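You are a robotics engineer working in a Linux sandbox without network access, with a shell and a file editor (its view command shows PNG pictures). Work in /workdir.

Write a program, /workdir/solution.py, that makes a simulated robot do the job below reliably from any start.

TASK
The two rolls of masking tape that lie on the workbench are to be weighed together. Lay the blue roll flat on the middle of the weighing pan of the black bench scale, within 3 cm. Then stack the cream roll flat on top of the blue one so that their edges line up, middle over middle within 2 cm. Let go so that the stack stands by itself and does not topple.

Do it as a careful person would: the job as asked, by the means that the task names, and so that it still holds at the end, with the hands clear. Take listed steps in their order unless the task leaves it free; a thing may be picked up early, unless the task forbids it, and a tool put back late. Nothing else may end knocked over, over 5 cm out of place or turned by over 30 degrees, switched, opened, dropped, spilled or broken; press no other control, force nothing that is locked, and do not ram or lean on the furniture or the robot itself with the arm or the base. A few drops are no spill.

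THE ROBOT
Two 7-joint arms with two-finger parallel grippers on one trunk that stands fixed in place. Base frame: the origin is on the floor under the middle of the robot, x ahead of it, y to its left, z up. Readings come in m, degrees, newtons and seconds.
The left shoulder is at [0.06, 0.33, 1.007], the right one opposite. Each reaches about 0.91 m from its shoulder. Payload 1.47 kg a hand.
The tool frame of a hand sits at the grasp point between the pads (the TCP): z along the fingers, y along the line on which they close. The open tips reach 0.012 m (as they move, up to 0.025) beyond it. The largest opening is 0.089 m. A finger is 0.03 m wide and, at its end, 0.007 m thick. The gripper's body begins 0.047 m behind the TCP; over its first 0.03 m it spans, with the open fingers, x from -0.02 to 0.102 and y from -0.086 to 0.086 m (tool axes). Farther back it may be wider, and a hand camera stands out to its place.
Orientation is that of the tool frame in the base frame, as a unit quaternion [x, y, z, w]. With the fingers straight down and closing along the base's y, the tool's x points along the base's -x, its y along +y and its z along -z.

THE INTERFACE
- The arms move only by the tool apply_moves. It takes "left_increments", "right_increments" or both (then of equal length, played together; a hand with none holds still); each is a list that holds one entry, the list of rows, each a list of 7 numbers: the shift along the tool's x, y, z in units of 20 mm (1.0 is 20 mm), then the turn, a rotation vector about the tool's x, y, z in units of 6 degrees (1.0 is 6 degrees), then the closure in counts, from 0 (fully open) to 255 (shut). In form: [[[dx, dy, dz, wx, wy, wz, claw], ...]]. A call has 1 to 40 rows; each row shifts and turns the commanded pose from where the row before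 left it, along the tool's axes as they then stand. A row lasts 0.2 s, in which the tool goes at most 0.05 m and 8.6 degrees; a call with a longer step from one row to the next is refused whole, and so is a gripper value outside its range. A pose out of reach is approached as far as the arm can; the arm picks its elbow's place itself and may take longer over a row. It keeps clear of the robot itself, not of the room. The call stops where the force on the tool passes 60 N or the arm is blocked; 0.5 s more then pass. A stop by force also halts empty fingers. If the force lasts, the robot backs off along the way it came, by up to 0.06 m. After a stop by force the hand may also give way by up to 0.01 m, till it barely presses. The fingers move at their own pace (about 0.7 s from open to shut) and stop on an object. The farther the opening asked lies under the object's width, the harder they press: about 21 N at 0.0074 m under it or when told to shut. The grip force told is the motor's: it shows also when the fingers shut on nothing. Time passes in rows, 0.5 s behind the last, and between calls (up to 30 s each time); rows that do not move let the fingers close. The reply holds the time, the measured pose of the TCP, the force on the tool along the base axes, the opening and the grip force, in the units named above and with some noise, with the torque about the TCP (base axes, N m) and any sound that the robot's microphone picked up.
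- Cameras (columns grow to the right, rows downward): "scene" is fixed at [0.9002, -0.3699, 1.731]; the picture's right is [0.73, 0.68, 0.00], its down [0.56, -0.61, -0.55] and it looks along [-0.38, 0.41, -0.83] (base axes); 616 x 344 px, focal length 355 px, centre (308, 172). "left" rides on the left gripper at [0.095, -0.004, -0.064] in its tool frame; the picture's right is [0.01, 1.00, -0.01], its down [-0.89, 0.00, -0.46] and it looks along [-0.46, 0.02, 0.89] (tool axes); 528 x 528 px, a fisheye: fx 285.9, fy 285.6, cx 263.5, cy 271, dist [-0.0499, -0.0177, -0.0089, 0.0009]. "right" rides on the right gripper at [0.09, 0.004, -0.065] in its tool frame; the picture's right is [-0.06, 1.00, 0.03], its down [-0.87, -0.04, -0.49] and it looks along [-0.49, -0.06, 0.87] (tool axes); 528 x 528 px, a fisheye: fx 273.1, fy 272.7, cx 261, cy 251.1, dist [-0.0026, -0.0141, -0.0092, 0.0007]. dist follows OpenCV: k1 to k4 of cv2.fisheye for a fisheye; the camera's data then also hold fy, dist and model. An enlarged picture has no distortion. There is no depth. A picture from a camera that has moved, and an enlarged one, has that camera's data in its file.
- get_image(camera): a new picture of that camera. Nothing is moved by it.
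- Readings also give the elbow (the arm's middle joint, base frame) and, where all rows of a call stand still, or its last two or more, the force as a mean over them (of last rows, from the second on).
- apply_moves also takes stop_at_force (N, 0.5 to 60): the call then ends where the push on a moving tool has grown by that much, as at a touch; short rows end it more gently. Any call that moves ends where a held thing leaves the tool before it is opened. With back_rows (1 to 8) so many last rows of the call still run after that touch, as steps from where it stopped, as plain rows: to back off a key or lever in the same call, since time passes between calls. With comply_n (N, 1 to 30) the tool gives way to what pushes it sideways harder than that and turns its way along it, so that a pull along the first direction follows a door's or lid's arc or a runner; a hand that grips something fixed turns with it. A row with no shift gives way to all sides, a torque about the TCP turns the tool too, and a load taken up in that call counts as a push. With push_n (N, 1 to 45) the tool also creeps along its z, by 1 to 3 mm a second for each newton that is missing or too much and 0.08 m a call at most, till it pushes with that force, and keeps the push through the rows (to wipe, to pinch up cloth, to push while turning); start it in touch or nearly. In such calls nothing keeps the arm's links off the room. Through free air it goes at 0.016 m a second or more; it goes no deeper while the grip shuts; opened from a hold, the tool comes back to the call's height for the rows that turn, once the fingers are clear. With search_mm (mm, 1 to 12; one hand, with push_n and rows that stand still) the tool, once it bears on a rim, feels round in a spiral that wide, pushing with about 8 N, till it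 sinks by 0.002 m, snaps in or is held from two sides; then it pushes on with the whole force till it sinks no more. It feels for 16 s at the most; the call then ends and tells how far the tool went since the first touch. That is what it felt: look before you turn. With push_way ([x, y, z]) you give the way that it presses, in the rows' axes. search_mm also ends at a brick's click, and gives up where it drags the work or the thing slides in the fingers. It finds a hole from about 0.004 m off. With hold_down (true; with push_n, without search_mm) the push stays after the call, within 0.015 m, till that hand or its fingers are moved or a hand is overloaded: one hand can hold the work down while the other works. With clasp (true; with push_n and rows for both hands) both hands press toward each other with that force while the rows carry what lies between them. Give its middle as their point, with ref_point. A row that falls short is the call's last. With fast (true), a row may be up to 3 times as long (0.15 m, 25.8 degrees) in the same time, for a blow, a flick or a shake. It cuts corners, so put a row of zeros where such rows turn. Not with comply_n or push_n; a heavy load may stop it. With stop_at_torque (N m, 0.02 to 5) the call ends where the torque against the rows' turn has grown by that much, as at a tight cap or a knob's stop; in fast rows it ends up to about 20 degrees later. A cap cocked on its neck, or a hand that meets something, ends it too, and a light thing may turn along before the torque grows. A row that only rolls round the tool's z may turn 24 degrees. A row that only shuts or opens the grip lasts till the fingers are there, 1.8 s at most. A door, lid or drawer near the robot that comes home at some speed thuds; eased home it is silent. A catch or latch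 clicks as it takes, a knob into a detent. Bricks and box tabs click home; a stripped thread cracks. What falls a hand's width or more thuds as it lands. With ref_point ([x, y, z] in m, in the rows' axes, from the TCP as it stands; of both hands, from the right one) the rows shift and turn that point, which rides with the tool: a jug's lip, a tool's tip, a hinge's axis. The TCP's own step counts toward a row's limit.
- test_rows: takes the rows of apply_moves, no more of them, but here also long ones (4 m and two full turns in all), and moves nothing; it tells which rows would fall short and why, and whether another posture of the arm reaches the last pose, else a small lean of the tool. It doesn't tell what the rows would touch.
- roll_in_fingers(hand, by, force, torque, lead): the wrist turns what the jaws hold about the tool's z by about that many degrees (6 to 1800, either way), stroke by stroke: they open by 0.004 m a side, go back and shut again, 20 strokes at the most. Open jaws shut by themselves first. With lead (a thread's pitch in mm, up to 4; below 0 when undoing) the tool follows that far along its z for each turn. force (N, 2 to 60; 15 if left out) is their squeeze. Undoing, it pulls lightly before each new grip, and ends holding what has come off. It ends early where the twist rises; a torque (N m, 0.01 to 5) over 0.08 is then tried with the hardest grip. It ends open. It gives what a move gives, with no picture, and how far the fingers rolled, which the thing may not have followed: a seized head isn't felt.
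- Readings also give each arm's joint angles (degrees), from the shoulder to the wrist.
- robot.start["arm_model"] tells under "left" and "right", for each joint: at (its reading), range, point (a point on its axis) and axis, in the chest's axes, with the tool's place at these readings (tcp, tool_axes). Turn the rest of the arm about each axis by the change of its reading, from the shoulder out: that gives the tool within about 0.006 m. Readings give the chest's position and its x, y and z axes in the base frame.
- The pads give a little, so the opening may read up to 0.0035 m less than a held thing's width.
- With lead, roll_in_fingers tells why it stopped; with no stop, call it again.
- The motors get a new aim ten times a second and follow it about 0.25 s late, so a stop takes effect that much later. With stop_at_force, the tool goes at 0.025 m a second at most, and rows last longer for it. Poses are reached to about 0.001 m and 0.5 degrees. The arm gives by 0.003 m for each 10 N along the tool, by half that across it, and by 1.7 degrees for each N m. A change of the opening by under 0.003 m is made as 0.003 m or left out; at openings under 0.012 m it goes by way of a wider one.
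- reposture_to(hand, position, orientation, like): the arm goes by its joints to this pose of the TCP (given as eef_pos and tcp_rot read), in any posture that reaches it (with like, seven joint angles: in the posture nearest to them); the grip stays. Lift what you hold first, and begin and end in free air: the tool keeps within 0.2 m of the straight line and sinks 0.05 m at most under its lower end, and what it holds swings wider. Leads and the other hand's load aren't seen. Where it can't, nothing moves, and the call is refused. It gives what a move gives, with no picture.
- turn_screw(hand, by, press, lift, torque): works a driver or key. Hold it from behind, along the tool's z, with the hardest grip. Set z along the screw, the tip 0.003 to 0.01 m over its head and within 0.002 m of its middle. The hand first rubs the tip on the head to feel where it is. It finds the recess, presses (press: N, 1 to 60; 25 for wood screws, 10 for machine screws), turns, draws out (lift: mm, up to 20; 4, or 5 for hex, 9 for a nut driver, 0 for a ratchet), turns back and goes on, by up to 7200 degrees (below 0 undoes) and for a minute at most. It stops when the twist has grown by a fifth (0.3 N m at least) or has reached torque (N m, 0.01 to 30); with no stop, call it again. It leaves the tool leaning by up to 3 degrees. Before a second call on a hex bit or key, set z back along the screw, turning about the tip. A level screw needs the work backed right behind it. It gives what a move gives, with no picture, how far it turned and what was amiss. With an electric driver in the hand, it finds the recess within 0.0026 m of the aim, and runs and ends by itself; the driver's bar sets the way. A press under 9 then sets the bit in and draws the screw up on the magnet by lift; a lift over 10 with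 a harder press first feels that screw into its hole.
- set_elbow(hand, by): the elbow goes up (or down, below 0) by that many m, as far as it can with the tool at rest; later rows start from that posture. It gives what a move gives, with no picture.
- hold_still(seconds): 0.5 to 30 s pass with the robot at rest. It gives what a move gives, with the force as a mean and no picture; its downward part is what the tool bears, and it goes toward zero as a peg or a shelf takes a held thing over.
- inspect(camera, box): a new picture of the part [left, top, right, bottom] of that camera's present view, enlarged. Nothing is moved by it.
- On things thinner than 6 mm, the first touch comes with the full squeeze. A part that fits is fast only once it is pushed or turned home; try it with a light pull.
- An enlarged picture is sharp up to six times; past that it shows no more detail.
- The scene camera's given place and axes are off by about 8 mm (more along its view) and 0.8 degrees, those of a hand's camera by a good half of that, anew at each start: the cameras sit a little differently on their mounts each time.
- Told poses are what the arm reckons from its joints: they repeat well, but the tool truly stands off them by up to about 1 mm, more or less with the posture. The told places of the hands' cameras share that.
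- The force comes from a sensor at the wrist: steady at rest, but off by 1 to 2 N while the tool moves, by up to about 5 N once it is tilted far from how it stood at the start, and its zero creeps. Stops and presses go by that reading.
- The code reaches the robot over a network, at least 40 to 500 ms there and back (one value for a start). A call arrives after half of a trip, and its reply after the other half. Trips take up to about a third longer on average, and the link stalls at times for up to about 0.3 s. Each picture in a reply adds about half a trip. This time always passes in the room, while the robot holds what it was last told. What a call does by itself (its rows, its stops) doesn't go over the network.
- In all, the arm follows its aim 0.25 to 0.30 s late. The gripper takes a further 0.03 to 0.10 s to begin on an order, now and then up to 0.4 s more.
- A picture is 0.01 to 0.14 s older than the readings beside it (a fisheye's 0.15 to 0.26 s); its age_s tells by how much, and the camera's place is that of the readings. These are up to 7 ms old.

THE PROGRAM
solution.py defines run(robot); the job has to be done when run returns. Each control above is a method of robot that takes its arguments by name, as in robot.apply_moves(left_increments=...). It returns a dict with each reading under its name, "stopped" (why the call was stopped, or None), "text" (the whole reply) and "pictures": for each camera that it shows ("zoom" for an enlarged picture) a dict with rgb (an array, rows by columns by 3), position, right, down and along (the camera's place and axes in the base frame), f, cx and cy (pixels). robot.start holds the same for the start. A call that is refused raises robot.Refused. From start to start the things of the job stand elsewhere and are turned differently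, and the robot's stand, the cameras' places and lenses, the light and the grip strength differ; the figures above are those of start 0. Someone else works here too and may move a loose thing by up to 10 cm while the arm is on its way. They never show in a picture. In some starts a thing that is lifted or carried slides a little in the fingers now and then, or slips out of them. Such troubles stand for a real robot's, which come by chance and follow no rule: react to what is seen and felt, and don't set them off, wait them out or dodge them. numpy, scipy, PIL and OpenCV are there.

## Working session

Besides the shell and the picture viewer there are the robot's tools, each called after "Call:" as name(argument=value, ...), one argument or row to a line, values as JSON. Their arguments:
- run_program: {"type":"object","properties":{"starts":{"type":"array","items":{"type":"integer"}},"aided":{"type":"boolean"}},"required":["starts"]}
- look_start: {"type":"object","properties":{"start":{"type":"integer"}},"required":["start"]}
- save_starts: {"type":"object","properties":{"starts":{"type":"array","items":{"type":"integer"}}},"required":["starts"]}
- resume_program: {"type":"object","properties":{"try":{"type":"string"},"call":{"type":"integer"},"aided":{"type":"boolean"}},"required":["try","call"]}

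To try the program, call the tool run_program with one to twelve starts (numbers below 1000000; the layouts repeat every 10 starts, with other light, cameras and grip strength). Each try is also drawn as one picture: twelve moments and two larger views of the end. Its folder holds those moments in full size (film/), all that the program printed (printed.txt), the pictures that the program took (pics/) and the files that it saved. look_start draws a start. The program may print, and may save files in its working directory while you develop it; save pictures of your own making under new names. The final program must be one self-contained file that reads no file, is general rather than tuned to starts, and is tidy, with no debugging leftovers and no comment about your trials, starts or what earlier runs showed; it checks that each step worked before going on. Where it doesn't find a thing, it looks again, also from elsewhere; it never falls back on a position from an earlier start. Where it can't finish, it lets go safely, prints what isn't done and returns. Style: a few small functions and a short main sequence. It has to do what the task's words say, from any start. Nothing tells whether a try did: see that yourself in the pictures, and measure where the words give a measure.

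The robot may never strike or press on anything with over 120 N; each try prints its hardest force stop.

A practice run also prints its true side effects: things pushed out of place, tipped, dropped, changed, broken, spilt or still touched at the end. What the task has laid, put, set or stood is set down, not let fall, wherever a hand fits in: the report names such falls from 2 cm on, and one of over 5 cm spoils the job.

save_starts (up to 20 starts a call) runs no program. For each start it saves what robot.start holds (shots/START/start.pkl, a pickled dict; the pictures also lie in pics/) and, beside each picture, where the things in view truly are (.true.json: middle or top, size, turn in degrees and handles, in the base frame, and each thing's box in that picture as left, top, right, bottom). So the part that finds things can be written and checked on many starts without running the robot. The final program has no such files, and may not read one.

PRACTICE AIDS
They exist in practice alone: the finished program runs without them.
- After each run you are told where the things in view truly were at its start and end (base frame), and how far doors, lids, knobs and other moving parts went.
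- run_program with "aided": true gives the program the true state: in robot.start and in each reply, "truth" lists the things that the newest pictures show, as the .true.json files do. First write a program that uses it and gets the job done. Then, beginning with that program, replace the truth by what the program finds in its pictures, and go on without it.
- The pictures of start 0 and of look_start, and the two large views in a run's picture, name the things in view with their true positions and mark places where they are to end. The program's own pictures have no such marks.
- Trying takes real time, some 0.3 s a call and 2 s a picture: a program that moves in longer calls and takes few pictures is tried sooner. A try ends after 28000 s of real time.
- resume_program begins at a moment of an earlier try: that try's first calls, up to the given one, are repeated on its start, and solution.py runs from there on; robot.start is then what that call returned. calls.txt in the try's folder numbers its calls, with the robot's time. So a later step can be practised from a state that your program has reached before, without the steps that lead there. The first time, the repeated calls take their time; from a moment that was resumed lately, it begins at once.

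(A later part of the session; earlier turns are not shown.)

View /workdir/pics/m00.png

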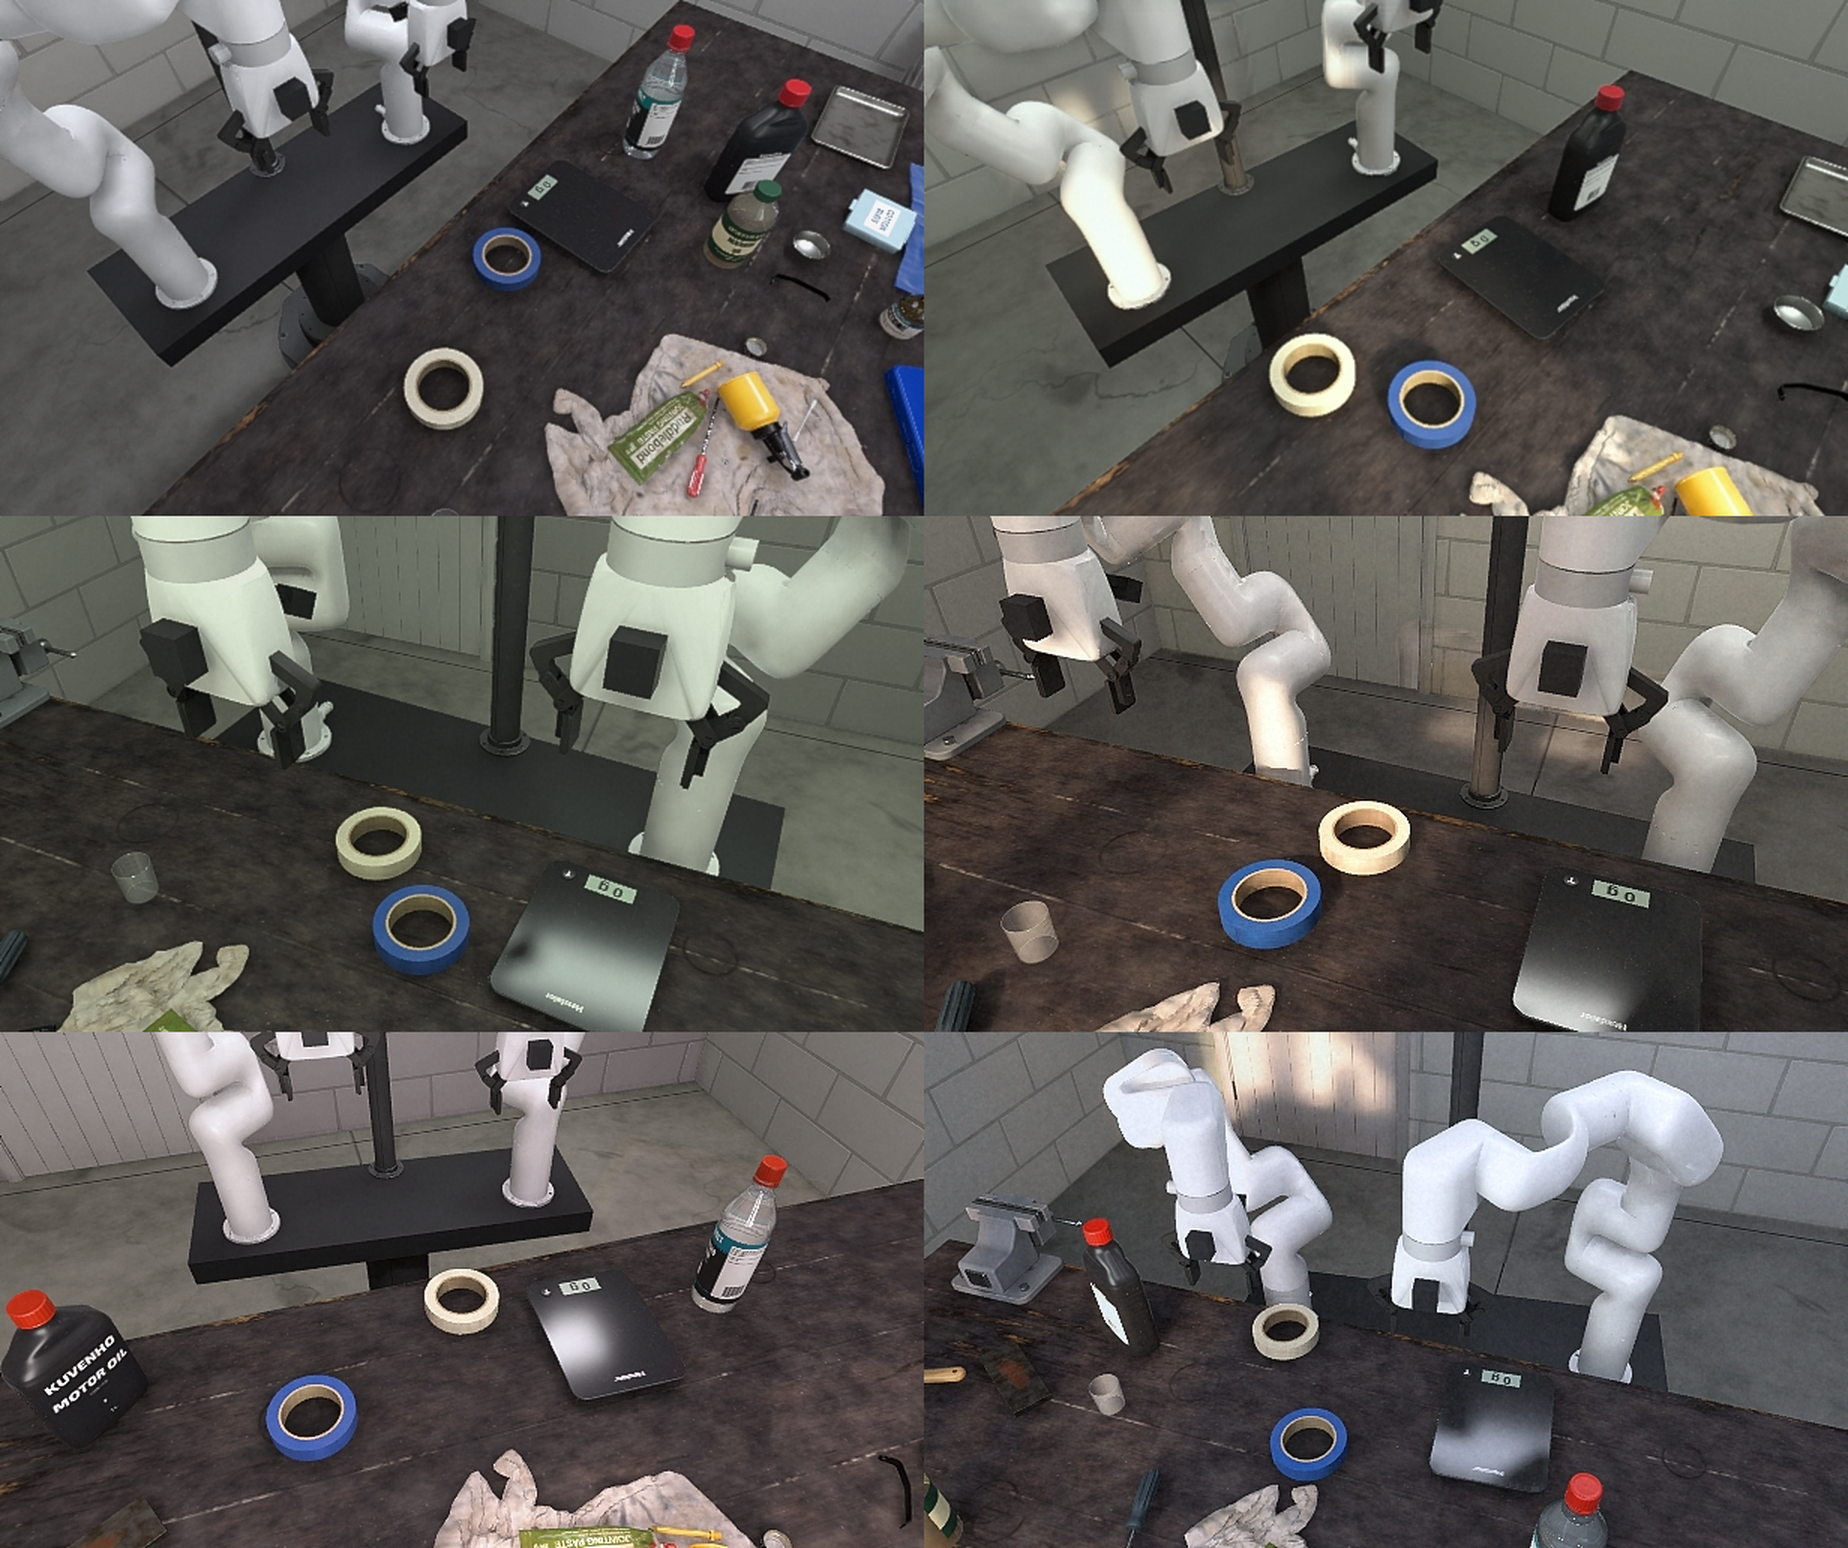

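View /workdir/pics/m01.png

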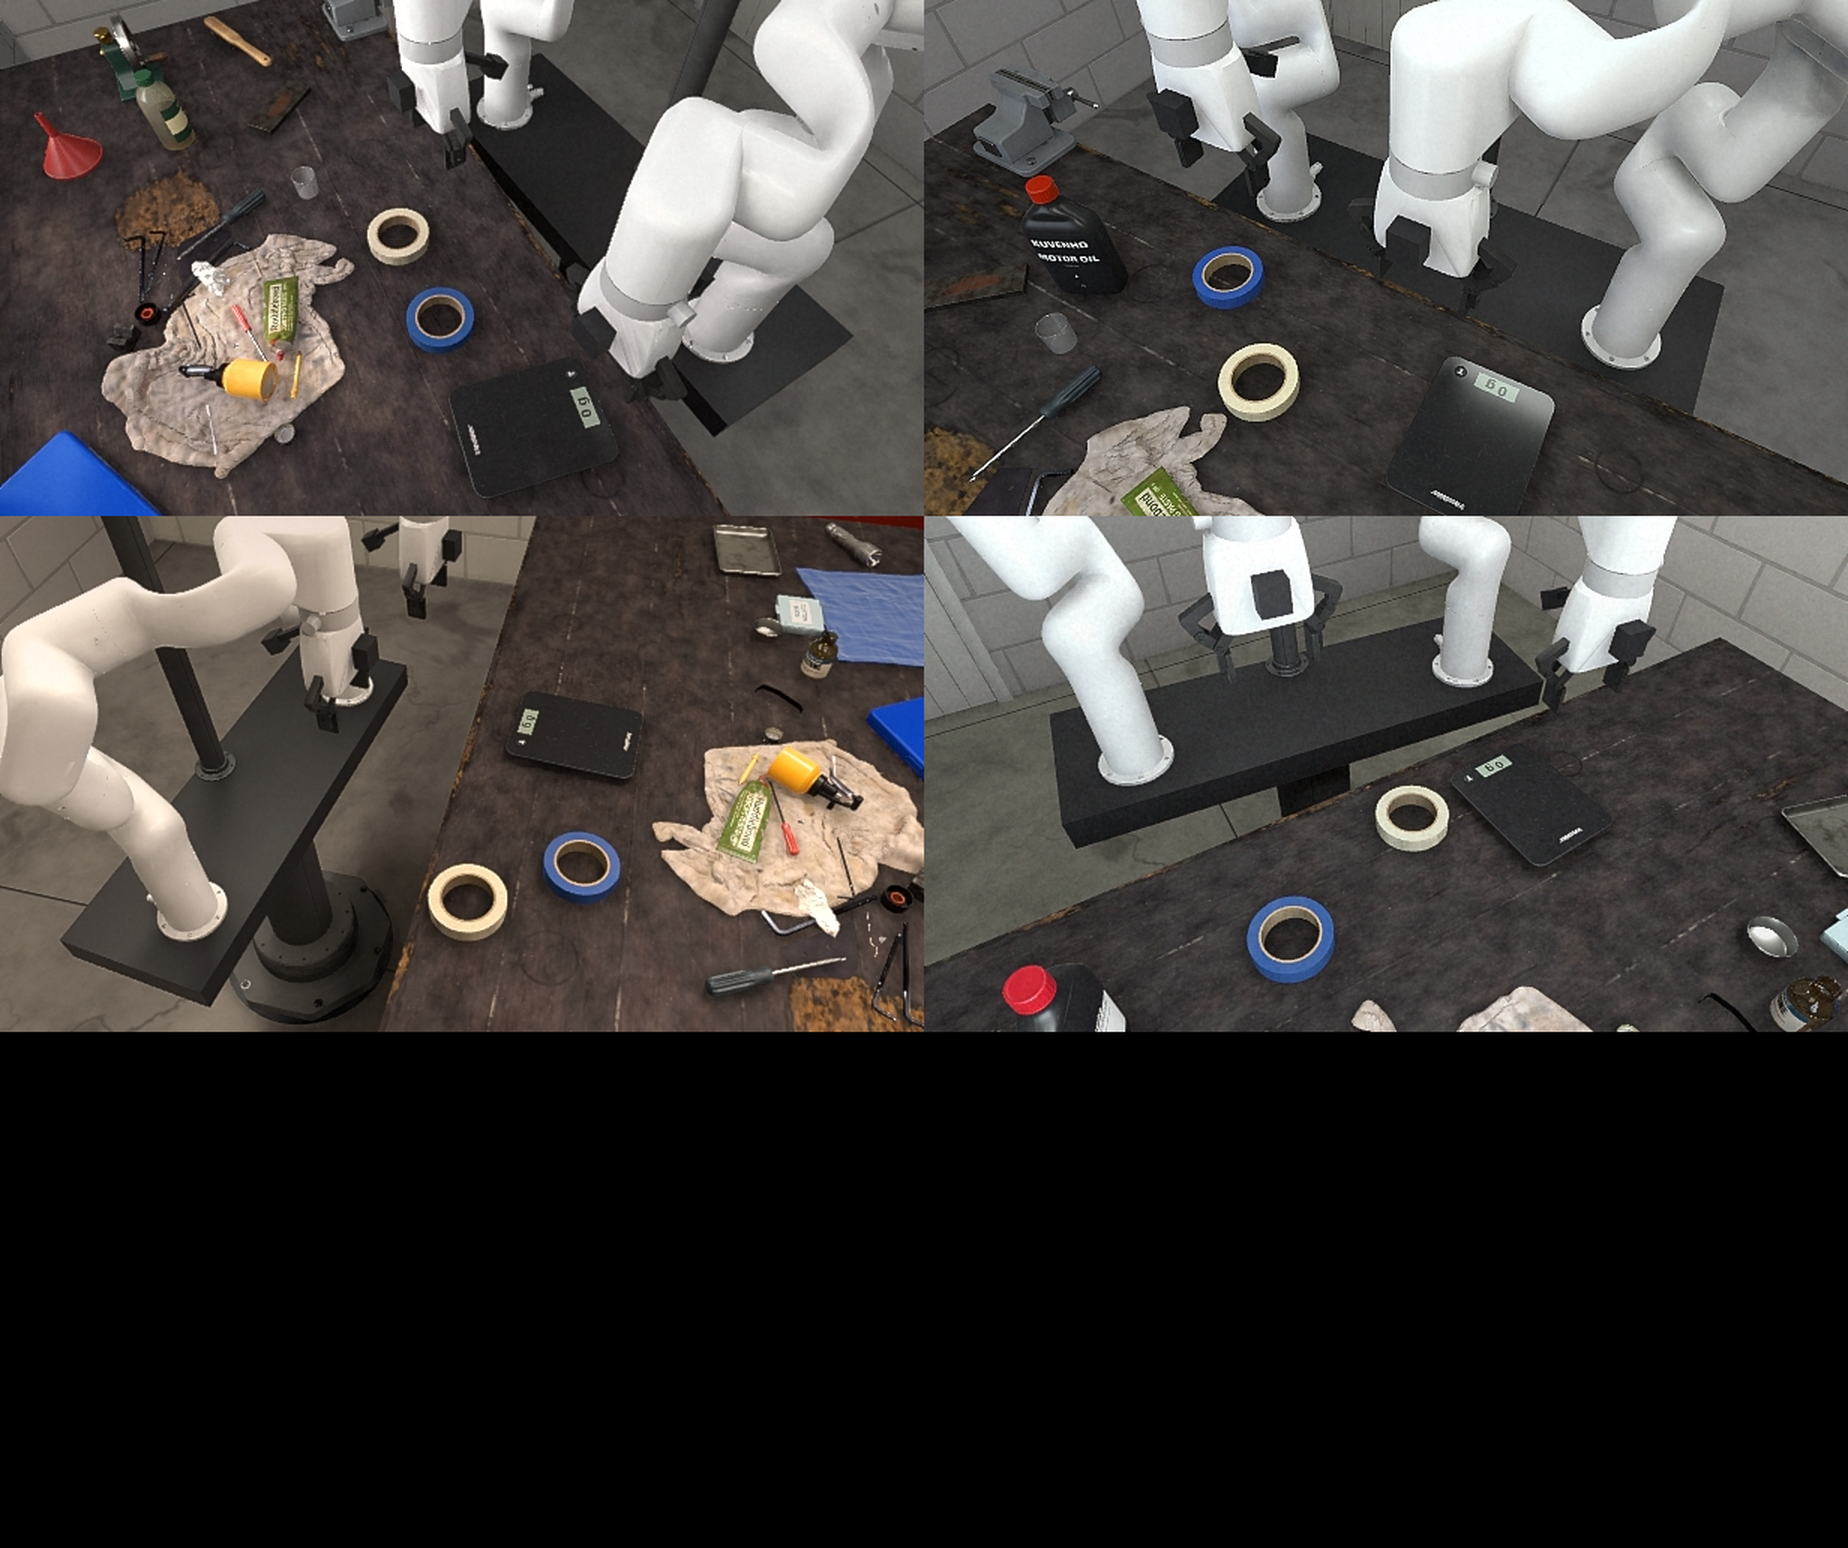

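```bash
cd /workdir; cat > tab.py <<'E'
import json,pickle,sys,glob,os
import numpy as np
def truth(s):
    T={}
    for c in ('scene','left','right'):
        for t in json.load(open(f'shots/{s}/pics/000_{c}.true.json'))['things']:
            T[(t['name'],tuple(t.get('centre',t.get('top',[0]))))]=t
    return list(T.values())
if __name__=='__main__':
  for s in sorted(int(x) for x in os.listdir('shots')):
    if len(sys.argv)>1 and s<int(sys.argv[1]): continue
    d=pickle.load(open(f'shots/{s}/start.pkl','rb'))
    print('==',s,'L',d['left_eef_pos'],'R',d['right_eef_pos'],'cam',d['pictures']['scene']['position'],d['pictures']['scene']['f'],'chest',d['chest position'])
    for t in sorted(truth(s),key=lambda t:t['name']):
        if t['name'] in('lid','bench scale tare button'):continue
        print('   ',t['name'],t.get('centre',t.get('top')),t.get('size'),t.get('yaw'),t.get('foot_top_z'))
E
python3 tab.py
```

```text
== 0 L [0.3454, 0.1855, 1.1337] R [0.3691, -0.1315, 1.2109] cam [ 0.9002 -0.3699  1.731 ] 355.1 chest [-0.0001, -0.0, 1.0071]
    bench scale [0.644, 0.248, 0.938] [0.18, 0.233, 0.019] -89.0 [0.928, 0.947]
    bench scale pan [0.663, 0.248, 0.947] [0.155, 0.148] -89.0 None
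    deionised water bottle [0.628, 0.491, 1.06] [0.079, 0.079, 0.265] -62.0 [0.928, 1.193]
    masking tape [0.605, 0.072, 0.941] [0.119, 0.119, 0.026] 4.0 [0.928, 0.954]
    masking tape [0.687, -0.177, 0.941] [0.119, 0.119, 0.026] -134.0 [0.928, 0.954]
== 1 L [0.3734, 0.1166, 1.2298] R [0.3194, -0.2261, 1.1487] cam [ 0.965  -0.4336  1.615 ] 365.4 chest [0.0, 0.0001, 1.0069]
    bench scale [0.659, 0.137, 0.939] [0.181, 0.234, 0.019] -90.0 [0.929, 0.948]
    bench scale pan [0.678, 0.137, 0.948] [0.155, 0.149] -90.0 None
    masking tape [0.733, -0.145, 0.942] [0.119, 0.119, 0.027] 9.0 [0.929, 0.956]
    masking tape [0.588, -0.24, 0.942] [0.119, 0.119, 0.027] 154.0 [0.929, 0.956]
    motor oil bottle [0.612, 0.362, 1.05] [0.119, 0.058, 0.243] -94.0 [0.929, 1.172]
== 2 L [0.3627, 0.2871, 1.13] R [0.4629, -0.0164, 1.1136] cam [0.8078 0.3479 1.4475] 457.2 chest [0.0001, 0.0001, 1.007]
    bench scale [0.329, 0.28, 0.84] [0.16, 0.207, 0.017] -90.0 [0.832, 0.849]
    bench scale pan [0.346, 0.28, 0.849] [0.137, 0.132] -90.0 None
    black pump head [0.718, 0.077, 0.856] [0.045, 0.036, 0.112] 24.0 [0.832, 0.879]
    crumpled tissue [0.723, -0.128, 0.839] None None None
    jointing paste tube [0.628, -0.004, 0.844] [0.035, 0.053, 0.151] -104.0 [0.82, 0.869]
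    masking tape [0.391, 0.107, 0.843] [0.105, 0.105, 0.023] 98.0 [0.832, 0.855]
    masking tape [0.296, -0.005, 0.843] [0.105, 0.105, 0.023] -52.0 [0.832, 0.855]
    measuring beaker [0.483, -0.219, 0.855] [0.041, 0.04, 0.047] -45.0 [0.832, 0.879]
    oil can trigger [0.747, 0.063, 0.88] None None None
    oily rag [0.698, 0.017, 0.834] None None None
    penetrating oil can [0.478, 0.495, 0.903] [0.062, 0.062, 0.144] 168.0 [0.832, 0.975]
    red screwdriver [0.677, 0.019, 0.838] [0.012, 0.012, 0.143] 98.0 [0.829, 0.846]
    yellow oil can [0.693, 0.092, 0.86] [0.056, 0.056, 0.071] 24.0 [0.831, 0.889]
    yellow spout [0.626, 0.101, 0.837] [0.01, 0.011, 0.076] -121.0 [0.831, 0.843]
== 3 L [0.3562, 0.1627, 1.1618] R [0.4338, -0.3301, 1.1619] cam [0.9289 0.2264 1.5109] 460.2 chest [-0.0003, -0.0001, 1.0071]
    bench scale [0.377, 0.258, 0.929] [0.178, 0.23, 0.019] -89.0 [0.919, 0.938]
    bench scale pan [0.396, 0.258, 0.938] [0.153, 0.146] -89.0 None
    cross-head screwdriver [0.752, -0.29, 0.931] [0.024, 0.024, 0.212] 38.0 [0.919, 0.943]
    green bottle cap [0.811, -0.502, 1.088] [0.034, 0.034, 0.018] -157.0 [1.08, 1.097]
    jointing paste tube [0.698, -0.012, 0.933] [0.038, 0.059, 0.168] -106.0 [0.906, 0.96]
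    machine oil bottle [0.811, -0.502, 1.007] [0.071, 0.071, 0.176] -157.0 [0.919, 1.095]
    masking tape [0.446, -0.12, 0.932] [0.117, 0.117, 0.026] 81.0 [0.919, 0.945]
    masking tape [0.297, -0.066, 0.932] [0.117, 0.117, 0.026] -63.0 [0.919, 0.945]
    measuring beaker [0.595, -0.329, 0.945] [0.046, 0.045, 0.052] -142.0 [0.919, 0.972]
    penetrating oil can [0.643, 0.278, 1.007] [0.066, 0.066, 0.175] 160.0 [0.919, 1.094]
    steel flat bar [0.582, -0.592, 0.925] [0.167, 0.063, 0.013] -122.0 [0.919, 0.932]
    yellow spout [0.7, 0.105, 0.925] [0.011, 0.012, 0.084] -123.0 [0.919, 0.932]
== 4 L [0.3342, 0.2055, 1.1484] R [0.3743, -0.1137, 1.2299] cam [ 1.194  -0.0952  1.6532] 405.9 chest [-0.0001, 0.0001, 1.0069]
    bench scale [0.668, 0.248, 0.94] [0.178, 0.231, 0.019] -87.0 [0.93, 0.949]
    bench scale pan [0.687, 0.249, 0.949] [0.153, 0.147] -87.0 None
    deionised water bottle [0.629, 0.46, 1.062] [0.074, 0.074, 0.262] -31.0 [0.93, 1.193]
    masking tape [0.733, -0.192, 0.944] [0.117, 0.117, 0.026] -43.0 [0.93, 0.957]
    masking tape [0.564, 0.05, 0.944] [0.117, 0.117, 0.026] 76.0 [0.93, 0.957]
== 5 L [0.3915, 0.0132, 1.1366] R [0.3363, -0.318, 1.1267] cam [1.1001 0.1037 1.8568] 472.6 chest [-0.0001, 0.0001, 1.0069]
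    bench scale [0.387, 0.124, 0.933] [0.178, 0.231, 0.019] -92.0 [0.924, 0.943]
    bench scale pan [0.406, 0.124, 0.943] [0.153, 0.147] -92.0 None
    cross-head screwdriver [0.679, -0.355, 0.936] [0.024, 0.024, 0.212] 8.0 [0.924, 0.948]
    deionised water bottle [0.638, 0.223, 1.047] [0.08, 0.08, 0.246] 132.0 [0.924, 1.17]
    jointing paste tube [0.705, -0.098, 0.938] [0.039, 0.059, 0.168] -114.0 [0.91, 0.965]
    masking tape [0.48, -0.155, 0.937] [0.117, 0.117, 0.026] 179.0 [0.924, 0.95]
    masking tape [0.251, -0.264, 0.937] [0.117, 0.117, 0.026] -63.0 [0.924, 0.95]
    measuring beaker [0.461, -0.5, 0.95] [0.046, 0.045, 0.053] -95.0 [0.924, 0.976]
    metal bottle cap [0.777, 0.105, 0.932] [0.03, 0.03, 0.017] -96.0 [0.924, 0.94]
    motor oil bottle [0.306, -0.535, 1.048] [0.121, 0.06, 0.25] -125.0 [0.924, 1.173]
    steel flat bar [0.439, -0.69, 0.93] [0.168, 0.063, 0.013] -127.0 [0.924, 0.936]
    yellow oil can [0.795, -0.006, 0.955] [0.062, 0.062, 0.079] 12.0 [0.923, 0.988]
    yellow spout [0.723, 0.017, 0.93] [0.011, 0.012, 0.084] -131.0 [0.923, 0.936]
== 6 L [0.3885, 0.3548, 1.0526] R [0.3903, -0.0246, 1.0722] cam [0.6474 0.5015 1.623 ] 383.1 chest [-0.0001, -0.0002, 1.007]
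    bench scale [0.45, 0.323, 0.833] [0.16, 0.208, 0.017] -105.0 [0.824, 0.841]
    bench scale pan [0.466, 0.318, 0.841] [0.138, 0.132] -105.0 None
    black can grip [0.777, 0.305, 0.83] [0.029, 0.011, 0.083] -111.0 [0.824, 0.835]
    cross-head screwdriver [0.716, -0.26, 0.835] [0.022, 0.022, 0.191] 20.0 [0.824, 0.846]
    jointing paste tube [0.691, -0.029, 0.837] [0.035, 0.054, 0.152] -113.0 [0.812, 0.861]
    masking tape [0.477, 0.111, 0.836] [0.106, 0.106, 0.024] -143.0 [0.824, 0.848]
    masking tape [0.457, -0.071, 0.836] [0.106, 0.106, 0.024] -145.0 [0.824, 0.848]
    measuring beaker [0.551, -0.26, 0.848] [0.042, 0.04, 0.047] -155.0 [0.824, 0.871]
    motor oil bottle [0.625, 0.523, 0.925] [0.109, 0.053, 0.201] 95.0 [0.824, 1.025]
    red screwdriver [0.743, -0.015, 0.83] [0.013, 0.013, 0.144] 89.0 [0.822, 0.839]
    small solvent dish [0.767, 0.426, 0.836] [0.052, 0.051, 0.025] -102.0 [0.824, 0.849]
    yellow oil can [0.771, 0.055, 0.853] [0.056, 0.056, 0.071] 16.0 [0.823, 0.882]
    yellow spout [0.706, 0.075, 0.829] [0.01, 0.011, 0.076] -130.0 [0.823, 0.835]
== 7 L [0.3755, 0.111, 1.0978] R [0.3595, -0.1549, 1.1269] cam [0.7325 0.2678 1.5775] 408.7 chest [0.0, -0.0001, 1.007]
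    bench scale [0.391, 0.202, 0.842] [0.161, 0.208, 0.017] -88.0 [0.833, 0.85]
    bench scale pan [0.408, 0.203, 0.85] [0.138, 0.133] -88.0 None
    cross-head screwdriver [0.644, -0.304, 0.844] [0.022, 0.022, 0.192] -6.0 [0.833, 0.855]
    jointing paste tube [0.656, -0.059, 0.846] [0.035, 0.054, 0.152] -109.0 [0.821, 0.87]
    masking tape [0.33, -0.239, 0.845] [0.106, 0.106, 0.024] 102.0 [0.833, 0.857]
    masking tape [0.455, -0.087, 0.845] [0.106, 0.106, 0.024] -80.0 [0.833, 0.857]
    measuring beaker [0.54, -0.376, 0.857] [0.042, 0.041, 0.047] -117.0 [0.833, 0.881]
    metal bottle cap [0.704, 0.13, 0.841] [0.027, 0.027, 0.015] -90.0 [0.833, 0.848]
    motor oil bottle [0.437, -0.422, 0.937] [0.103, 0.05, 0.207] 117.0 [0.833, 1.04]
    yellow oil can [0.729, 0.032, 0.862] [0.056, 0.056, 0.072] 21.0 [0.833, 0.891]
    yellow spout [0.663, 0.047, 0.839] [0.01, 0.011, 0.076] -125.0 [0.833, 0.845]
== 8 L [0.371, 0.1247, 1.2173] R [0.3565, -0.1624, 1.2199] cam [ 0.7648 -0.8053  1.907 ] 472.6 chest [0.0001, 0.0001, 1.007]
    bench scale [0.65, 0.156, 0.949] [0.183, 0.237, 0.019] -87.0 [0.939, 0.958]
    bench scale pan [0.669, 0.157, 0.958] [0.157, 0.151] -87.0 None
    masking tape [0.729, -0.137, 0.952] [0.121, 0.121, 0.027] 84.0 [0.939, 0.966]
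    masking tape [0.578, -0.258, 0.952] [0.121, 0.121, 0.027] -72.0 [0.939, 0.966]
== 9 L [0.4777, 0.2383, 1.0149] R [0.3683, -0.132, 1.0993] cam [ 0.9409 -0.247   1.4978] 402.1 chest [-0.0001, 0.0001, 1.0069]
    acetone bottle [0.873, 0.286, 0.851] [0.047, 0.047, 0.084] -62.0 [0.809, 0.893]
    bench scale [0.479, 0.195, 0.817] [0.158, 0.205, 0.017] -81.0 [0.809, 0.826]
    bench scale pan [0.495, 0.197, 0.826] [0.136, 0.13] -81.0 None
    black can grip [0.855, 0.22, 0.815] [0.029, 0.011, 0.082] -85.0 [0.809, 0.82]
    masking tape [0.549, -0.199, 0.821] [0.104, 0.104, 0.023] -89.0 [0.809, 0.832]
    masking tape [0.437, 0.021, 0.821] [0.104, 0.104, 0.023] 130.0 [0.809, 0.832]
    metal bottle cap [0.816, 0.097, 0.816] [0.027, 0.027, 0.015] -84.0 [0.809, 0.824]
    motor oil bottle [0.605, -0.43, 0.908] [0.104, 0.051, 0.198] -17.0 [0.809, 1.007]
    small solvent dish [0.795, 0.334, 0.821] [0.056, 0.054, 0.024] -104.0 [0.809, 0.833]
    yellow spout [0.784, 0.012, 0.814] [0.01, 0.011, 0.075] -119.0 [0.808, 0.82]
== 10 L [0.3581, 0.1573, 1.1488] R [0.3686, -0.1314, 1.2273] cam [ 1.143  -0.0866  1.664 ] 435.6 chest [0.0001, 0.0001, 1.0069]
    bench scale [0.644, 0.248, 0.938] [0.18, 0.233, 0.019] -89.0 [0.928, 0.947]
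    bench scale pan [0.663, 0.248, 0.947] [0.155, 0.148] -89.0 None
    deionised water bottle [0.628, 0.491, 1.06] [0.079, 0.079, 0.265] -62.0 [0.928, 1.193]
    masking tape [0.605, 0.072, 0.941] [0.119, 0.119, 0.026] 4.0 [0.928, 0.954]
    masking tape [0.687, -0.177, 0.941] [0.119, 0.119, 0.026] -134.0 [0.928, 0.954]
== 11 L [0.3681, 0.1331, 1.2148] R [0.3521, -0.171, 1.1632] cam [ 0.773  -0.4854  1.6826] 358.0 chest [-0.0002, 0.0, 1.007]
    bench scale [0.659, 0.137, 0.939] [0.181, 0.234, 0.019] -90.0 [0.929, 0.948]
    bench scale pan [0.678, 0.137, 0.948] [0.155, 0.149] -90.0 None
    masking tape [0.733, -0.145, 0.942] [0.119, 0.119, 0.027] 9.0 [0.929, 0.956]
    masking tape [0.588, -0.24, 0.942] [0.119, 0.119, 0.027] 154.0 [0.929, 0.956]
    motor oil bottle [0.612, 0.362, 1.05] [0.119, 0.058, 0.243] -94.0 [0.929, 1.172]
== 12 L [0.4145, 0.3372, 1.0543] R [0.3919, 0.01, 1.1254] cam [ 0.6372 -0.2711  1.49  ] 466.2 chest [-0.0002, 0.0001, 1.0071]
    acetone bottle [0.775, 0.379, 0.874] [0.047, 0.047, 0.085] -95.0 [0.832, 0.916]
    bench scale [0.329, 0.28, 0.84] [0.16, 0.207, 0.017] -90.0 [0.832, 0.849]
    bench scale pan [0.346, 0.28, 0.849] [0.137, 0.132] -90.0 None
    black can grip [0.702, 0.316, 0.837] [0.029, 0.011, 0.083] -108.0 [0.832, 0.843]
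    jointing paste tube [0.628, -0.004, 0.844] [0.035, 0.053, 0.151] -104.0 [0.82, 0.869]
    masking tape [0.391, 0.107, 0.843] [0.105, 0.105, 0.023] 98.0 [0.832, 0.855]
    masking tape [0.296, -0.005, 0.843] [0.105, 0.105, 0.023] -52.0 [0.832, 0.855]
    measuring beaker [0.483, -0.219, 0.855] [0.041, 0.04, 0.047] -45.0 [0.832, 0.879]
    metal bottle cap [0.661, 0.187, 0.839] [0.027, 0.027, 0.015] -86.0 [0.832, 0.847]
    penetrating oil can [0.478, 0.495, 0.903] [0.062, 0.062, 0.144] 168.0 [0.832, 0.975]
    red screwdriver [0.677, 0.019, 0.838] [0.012, 0.012, 0.143] 98.0 [0.829, 0.846]
    small solvent dish [0.668, 0.412, 0.844] [0.055, 0.053, 0.024] -45.0 [0.832, 0.855]
    yellow oil can [0.693, 0.092, 0.86] [0.056, 0.056, 0.071] 24.0 [0.831, 0.889]
    yellow spout [0.626, 0.101, 0.837] [0.01, 0.011, 0.076] -121.0 [0.831, 0.843]
== 13 L [0.3561, 0.1621, 1.1453] R [0.3268, -0.3299, 1.1455] cam [0.9332 0.1421 1.5343] 469.1 chest [-0.0002, 0.0002, 1.0069]
    bench scale [0.377, 0.258, 0.929] [0.178, 0.23, 0.019] -89.0 [0.919, 0.938]
    bench scale pan [0.396, 0.258, 0.938] [0.153, 0.146] -89.0 None
    cross-head screwdriver [0.752, -0.29, 0.931] [0.024, 0.024, 0.212] 38.0 [0.919, 0.943]
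    jointing paste tube [0.698, -0.012, 0.933] [0.038, 0.059, 0.168] -106.0 [0.906, 0.96]
    masking tape [0.446, -0.12, 0.932] [0.117, 0.117, 0.026] 81.0 [0.919, 0.945]
    masking tape [0.297, -0.066, 0.932] [0.117, 0.117, 0.026] -63.0 [0.919, 0.945]
    measuring beaker [0.595, -0.329, 0.945] [0.046, 0.045, 0.052] -142.0 [0.919, 0.972]
    metal bottle cap [0.742, 0.199, 0.928] [0.03, 0.03, 0.017] -88.0 [0.919, 0.936]
    penetrating oil can [0.643, 0.278, 1.007] [0.066, 0.066, 0.175] 160.0 [0.919, 1.094]
    steel flat bar [0.582, -0.592, 0.925] [0.167, 0.063, 0.013] -122.0 [0.919, 0.932]
    yellow spout [0.7, 0.105, 0.925] [0.011, 0.012, 0.084] -123.0 [0.919, 0.932]
== 14 L [0.3622, 0.1491, 1.1643] R [0.3675, -0.5866, 1.1865] cam [0.8774 0.5933 1.6379] 356.4 chest [-0.0, -0.0, 1.0069]
    bench scale [0.668, 0.248, 0.94] [0.178, 0.231, 0.019] -87.0 [0.93, 0.949]
    bench scale pan [0.687, 0.249, 0.949] [0.153, 0.147] -87.0 None
    deionised water bottle [0.629, 0.46, 1.062] [0.074, 0.074, 0.262] -31.0 [0.93, 1.193]
    masking tape [0.733, -0.192, 0.944] [0.117, 0.117, 0.026] -43.0 [0.93, 0.957]
    masking tape [0.564, 0.05, 0.944] [0.117, 0.117, 0.026] 76.0 [0.93, 0.957]
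    motor oil bottle [0.656, -0.471, 1.039] [0.126, 0.062, 0.217] 140.0 [0.93, 1.147]
    vice jaw [0.559, -0.731, 1.004] None None None
    vice screw bar [0.481, -0.737, 0.979] None None None
== 15 L [0.3905, 0.0293, 1.1834] R [0.2959, -0.2557, 1.1853] cam [0.9586 0.1671 1.9663] 472.6 chest [0.0001, 0.0001, 1.007]
    bench scale [0.387, 0.124, 0.933] [0.178, 0.231, 0.019] -92.0 [0.924, 0.943]
    bench scale pan [0.406, 0.124, 0.943] [0.153, 0.147] -92.0 None
    cross-head screwdriver [0.679, -0.355, 0.936] [0.024, 0.024, 0.212] 8.0 [0.924, 0.948]
    deionised water bottle [0.638, 0.223, 1.047] [0.08, 0.08, 0.246] 132.0 [0.924, 1.17]
    jointing paste tube [0.705, -0.098, 0.938] [0.039, 0.059, 0.168] -114.0 [0.91, 0.965]
    masking tape [0.48, -0.155, 0.937] [0.117, 0.117, 0.026] 179.0 [0.924, 0.95]
    masking tape [0.251, -0.269, 0.937] [0.117, 0.117, 0.026] -65.0 [0.924, 0.95]
    measuring beaker [0.461, -0.5, 0.95] [0.046, 0.045, 0.053] -95.0 [0.924, 0.976]
    motor oil bottle [0.306, -0.535, 1.048] [0.121, 0.06, 0.25] -125.0 [0.924, 1.173]
    yellow spout [0.723, 0.017, 0.93] [0.011, 0.012, 0.084] -131.0 [0.923, 0.936]
== 16 L [0.345, 0.3092, 1.1276] R [0.4514, -0.1023, 1.0274] cam [0.6585 0.5145 1.6146] 388.1 chest [-0.0002, 0.0001, 1.0069]
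    bench scale [0.45, 0.323, 0.833] [0.16, 0.208, 0.017] -105.0 [0.824, 0.841]
    bench scale pan [0.466, 0.318, 0.841] [0.138, 0.132] -105.0 None
    black cover plate [0.757, -0.229, 0.825] [0.098, 0.098, 0.001] -95.0 [0.824, 0.825]
    black pump head [0.794, 0.037, 0.848] [0.045, 0.037, 0.112] 16.0 [0.824, 0.872]
    cross-head screwdriver [0.716, -0.26, 0.835] [0.022, 0.022, 0.191] 20.0 [0.824, 0.846]
    crumpled tissue [0.766, -0.167, 0.832] None None None
    jointing paste tube [0.691, -0.029, 0.837] [0.035, 0.054, 0.152] -113.0 [0.812, 0.861]
    masking tape [0.477, 0.111, 0.836] [0.106, 0.106, 0.024] -143.0 [0.824, 0.848]
    masking tape [0.457, -0.071, 0.836] [0.106, 0.106, 0.024] -145.0 [0.824, 0.848]
    measuring beaker [0.551, -0.26, 0.848] [0.042, 0.04, 0.047] -155.0 [0.824, 0.871]
    oily rag [0.764, -0.02, 0.826] None None None
    red screwdriver [0.743, -0.015, 0.83] [0.013, 0.013, 0.144] 89.0 [0.822, 0.839]
    thickest hex key [0.77, -0.167, 0.828] [0.008, 0.042, 0.167] -3.0 [0.824, 0.832]
    yellow oil can [0.771, 0.055, 0.853] [0.056, 0.056, 0.071] 16.0 [0.823, 0.882]
    yellow spout [0.706, 0.075, 0.829] [0.01, 0.011, 0.076] -130.0 [0.823, 0.835]
== 17 L [0.3773, 0.1042, 1.0637] R [0.3849, -0.2575, 1.0895] cam [-0.0601 -0.2915  1.6259] 411.8 chest [0.0, -0.0001, 1.007]
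    bench scale [0.391, 0.202, 0.842] [0.161, 0.208, 0.017] -88.0 [0.833, 0.85]
    bench scale pan [0.408, 0.203, 0.85] [0.138, 0.133] -88.0 None
    cross-head screwdriver [0.644, -0.303, 0.844] [0.022, 0.022, 0.192] -6.0 [0.833, 0.855]
    crumpled tissue [0.742, -0.191, 0.841] None None None
    jointing paste tube [0.656, -0.058, 0.846] [0.035, 0.054, 0.152] -109.0 [0.821, 0.87]
    masking tape [0.331, -0.239, 0.845] [0.106, 0.106, 0.024] 102.0 [0.833, 0.857]
    masking tape [0.455, -0.086, 0.845] [0.106, 0.106, 0.024] -80.0 [0.833, 0.857]
    measuring beaker [0.54, -0.376, 0.857] [0.042, 0.041, 0.047] -117.0 [0.833, 0.881]
    metal bottle cap [0.704, 0.13, 0.841] [0.027, 0.027, 0.015] -90.0 [0.833, 0.848]
    motor oil bottle [0.437, -0.421, 0.937] [0.103, 0.05, 0.207] 117.0 [0.833, 1.04]
    steel flat bar [0.537, -0.573, 0.839] [0.152, 0.057, 0.011] -46.0 [0.833, 0.845]
    thickest hex key [0.746, -0.19, 0.837] [0.008, 0.042, 0.167] 2.0 [0.833, 0.841]
    yellow oil can [0.729, 0.033, 0.862] [0.056, 0.056, 0.072] 21.0 [0.833, 0.891]
    yellow spout [0.663, 0.047, 0.839] [0.01, 0.011, 0.076] -125.0 [0.833, 0.845]
== 18 L [0.3744, 0.1136, 1.2032] R [0.3204, -0.2253, 1.1658] cam [ 1.0421 -0.4341  1.5397] 398.0 chest [-0.0001, -0.0002, 1.007]
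    bench scale [0.65, 0.156, 0.949] [0.183, 0.237, 0.019] -87.0 [0.939, 0.958]
    bench scale pan [0.669, 0.157, 0.958] [0.157, 0.151] -87.0 None
    masking tape [0.729, -0.137, 0.952] [0.121, 0.121, 0.027] 84.0 [0.939, 0.966]
    masking tape [0.578, -0.258, 0.952] [0.121, 0.121, 0.027] -72.0 [0.939, 0.966]
== 19 L [0.366, 0.1409, 1.1116] R [0.411, -0.2122, 1.0685] cam [0.8451 0.4116 1.4781] 469.5 chest [-0.0001, -0.0003, 1.007]
    bench scale [0.479, 0.195, 0.817] [0.158, 0.205, 0.017] -81.0 [0.809, 0.826]
    bench scale pan [0.495, 0.197, 0.826] [0.136, 0.13] -81.0 None
    masking tape [0.549, -0.199, 0.821] [0.104, 0.104, 0.023] -89.0 [0.809, 0.832]
    masking tape [0.437, 0.021, 0.821] [0.104, 0.104, 0.023] 130.0 [0.809, 0.832]
    measuring beaker [0.744, -0.301, 0.832] [0.041, 0.04, 0.047] -143.0 [0.809, 0.856]
    motor oil bottle [0.605, -0.43, 0.908] [0.104, 0.051, 0.198] -17.0 [0.809, 1.007]
```

View /workdir/pics/m10.png

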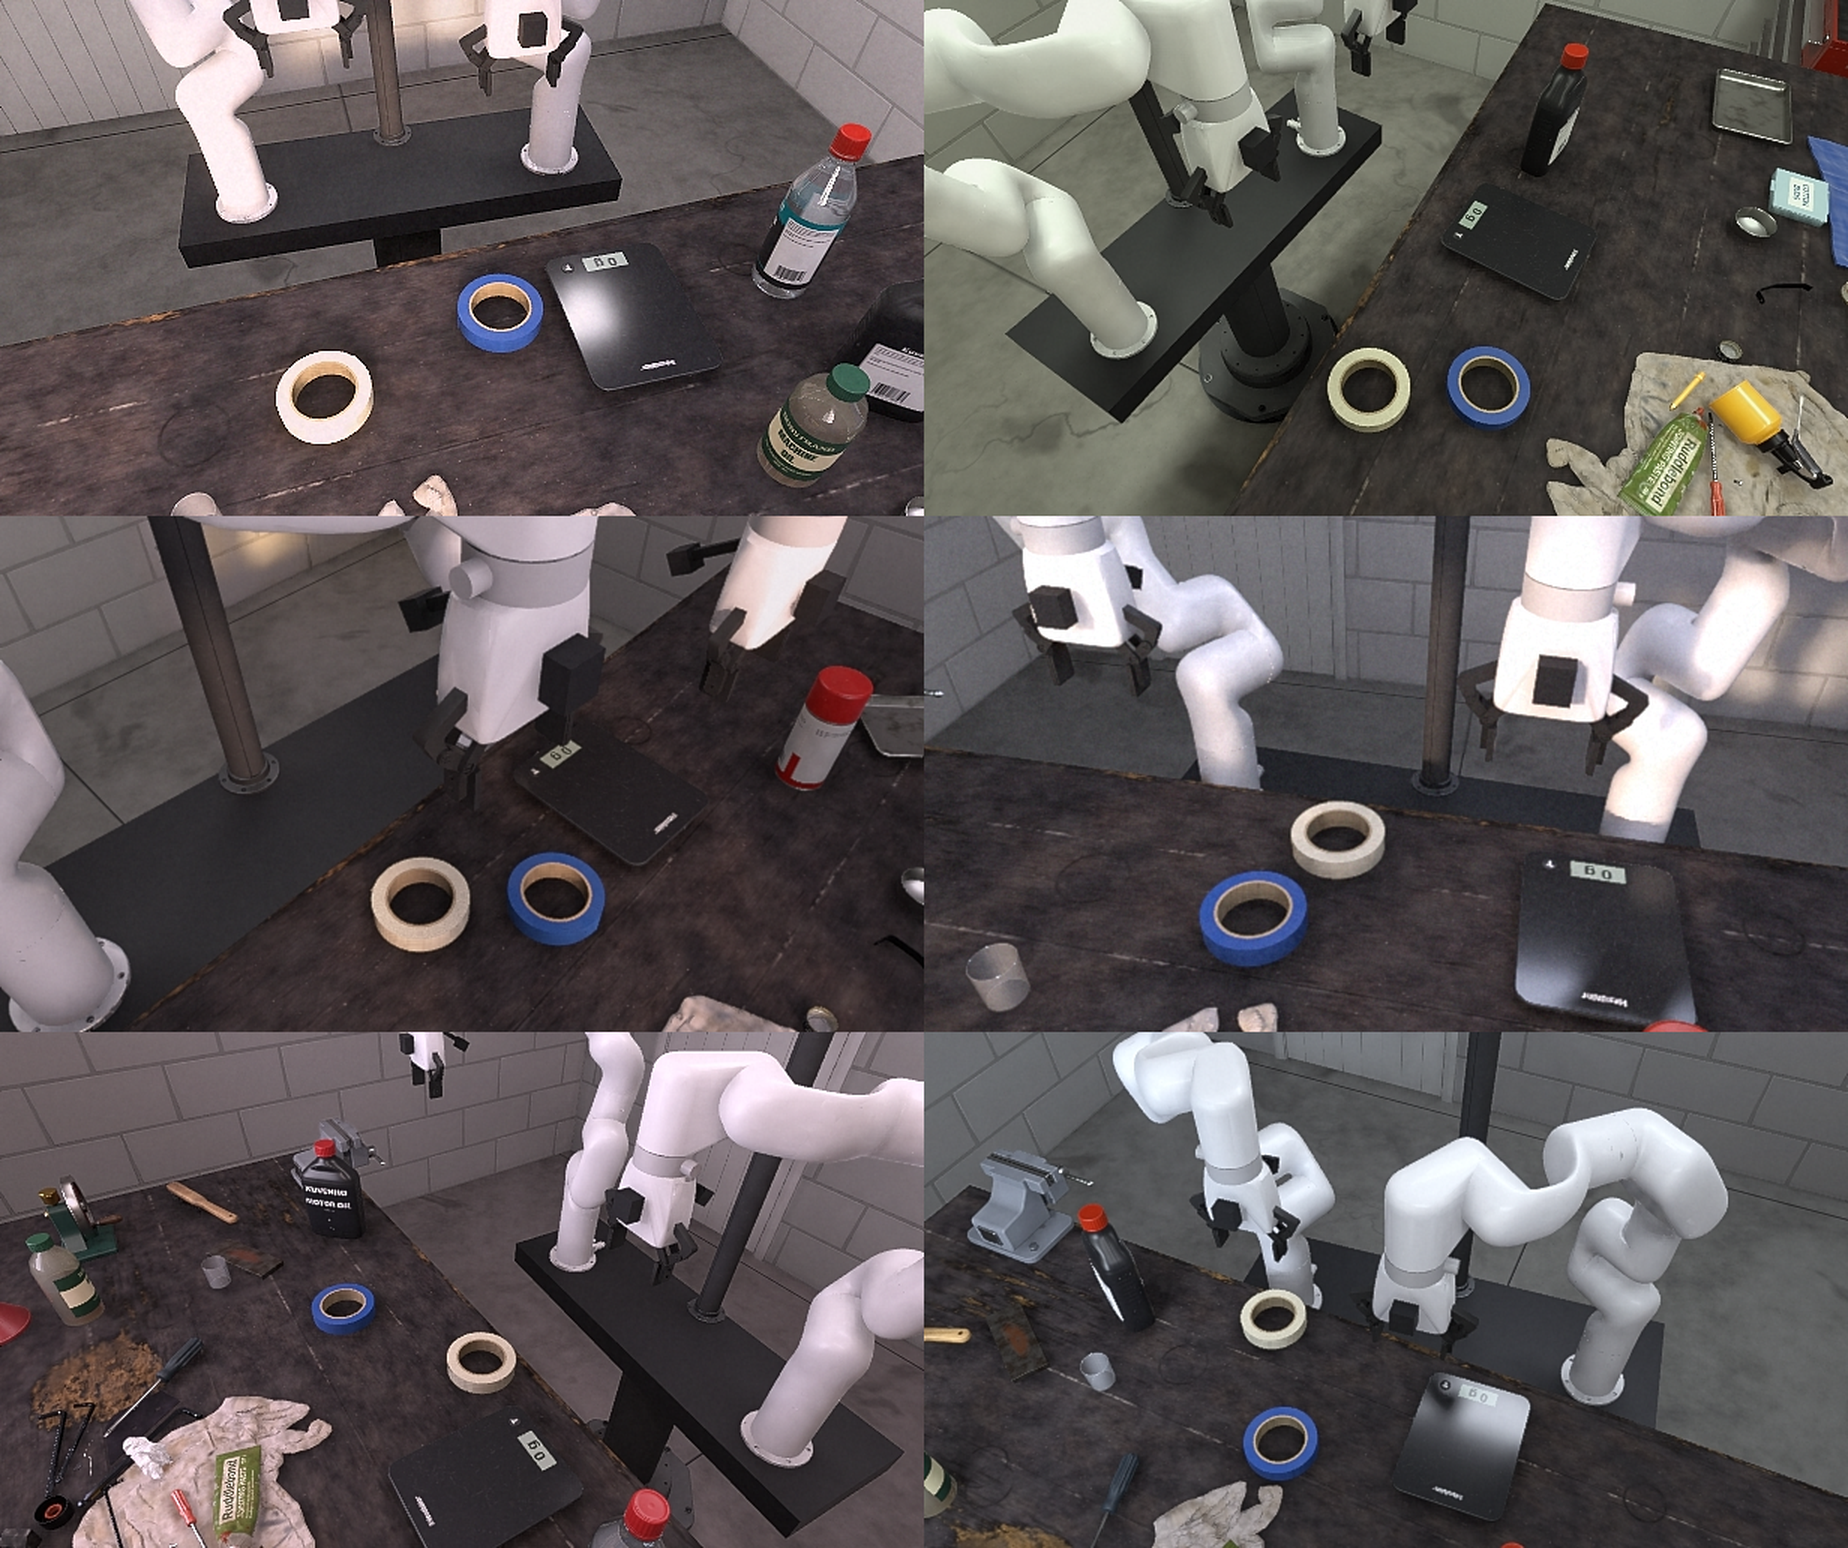

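```bash
cd /workdir; cat > solution.py <<'E'
import numpy as np, pickle, time
from scipy.spatial.transform import Rotation as Rot
DOWN = Rot.from_quat([0,1,0,0])
def facing(yaw): return Rot.from_euler('z',yaw,degrees=True)*DOWN
class Arm:
    def __init__(s,robot,name):
        s.robot,s.name,s.claw=robot,name,0
        s.note(robot.start)
    def note(s,r):
        s.last=r
        s.pos=np.array(r[s.name+'_eef_pos']); s.rot=Rot.from_quat(r[s.name+'_tcp_rot'])
        return r
    def rows(s,pts,step=0.04,turn=8):
        rows=[];p,R=s.pos,s.rot
        for q,Q in pts:
            q=np.array(q,float); w=(R.inv()*Q).as_rotvec()
            n=int(max(1,np.ceil(np.linalg.norm(q-p)/step),np.ceil(np.degrees(np.linalg.norm(w))/turn)))
            for i in range(n):
                Ri=R*Rot.from_rotvec(w*i/n)
                rows.append([*map(float,Ri.inv().apply((q-p)/n)/0.02),*map(float,np.degrees(w)/n/6),s.claw])
            p,R=q,Q
        return rows
    def go(s,q,Q=None,step=0.04,**k):
        rows=s.rows([(q,Q or s.rot)],step)
        for i in range(0,len(rows),40):
            r=s.note(s.robot.apply_moves(**{s.name+'_increments':[rows[i:i+40]]},**k))
        print(s.name,'go',np.round(q,4),'->',s.pos,r['stopped'],r[s.name+'_contact_force'],r[s.name+'_width'],r[s.name+'_finger_force'],r[s.name+'_joint angles'],r['time'],list(r['pictures']))
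        return r
def run(robot):
    T=robot.start['truth']; print(T)
    T=T['things'] if isinstance(T,dict) else T
    L,R=Arm(robot,'left'),Arm(robot,'right')
    rolls=[t for t in T if t['name']=='masking tape']
    pan=[t for t in T if t['name']=='bench scale pan'][0]['top']
    b=np.array(rolls[0]['centre']); z0,z1=rolls[0]['foot_top_z']
    for A in (L,R):
      for yaw in (-170,-120,-90,-45,45,90,120,170):
        r=robot.test_rows(**{A.name+'_increments':[A.rows([(A.pos+[0.1,0,0],facing(yaw))],1,30)]})
        print(A.name,yaw,{k:v for k,v in r.items() if k!='pictures'})
    r=robot.test_rows(left_increments=[L.rows([([0.9,0,1.0],facing(0))],0.1,30)]); print(r)
    t=time.time()
    r=L.go([0.5,0.15,z0+0.3]); print(r['text'], list(r), time.time()-t)
    robot.get_image(camera='left')
    L.claw=100
    r=L.go([b[0],b[1]-0.05,z1+0.1],facing(0))
    r=robot.get_image(camera='left'); print(r['text'],list(r))
    r=L.go([b[0],b[1]-0.05,z1+0.04])
    r=L.go([b[0],b[1]-0.05,z0+0.005],step=0.004,stop_at_force=4); print(r['text'])
    r=robot.hold_still(seconds=0.5); print(r['text']); L.note(r)
    r=L.go(L.pos+[0,0,0.008])
    for c in (150,180,255):
        L.claw=c
        r=L.go(L.pos)
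    print(r['text'])
    robot.get_image(camera='left')
    r=L.go(L.pos+[0,0,0.04])
    r=robot.hold_still(seconds=0.5); print(r['text'])
    robot.get_image(camera='left')
    r=L.go([pan[0],pan[1]-0.05,L.pos[2]])
    r=robot.get_image(camera='left'); print(r['truth'])
    r=L.go(L.pos-[0,0,0.03],step=0.003,stop_at_force=3); print(r['text'])
    L.claw=100
    L.go(L.pos)
    L.go(L.pos+[0,0,0.1])
    r=robot.get_image(camera='left'); print(r['truth'])
    for c in (0,50,100,150,200,230,255):
        L.claw=c
        r=L.go(L.pos)
    r=robot.inspect(camera='left',box=[132,132,396,396]); print(r['text'],{k:v for k,v in r['pictures']['zoom'].items() if k!='rgb'},r['pictures']['zoom']['rgb'].shape)
E
```

```text
(no output)
```

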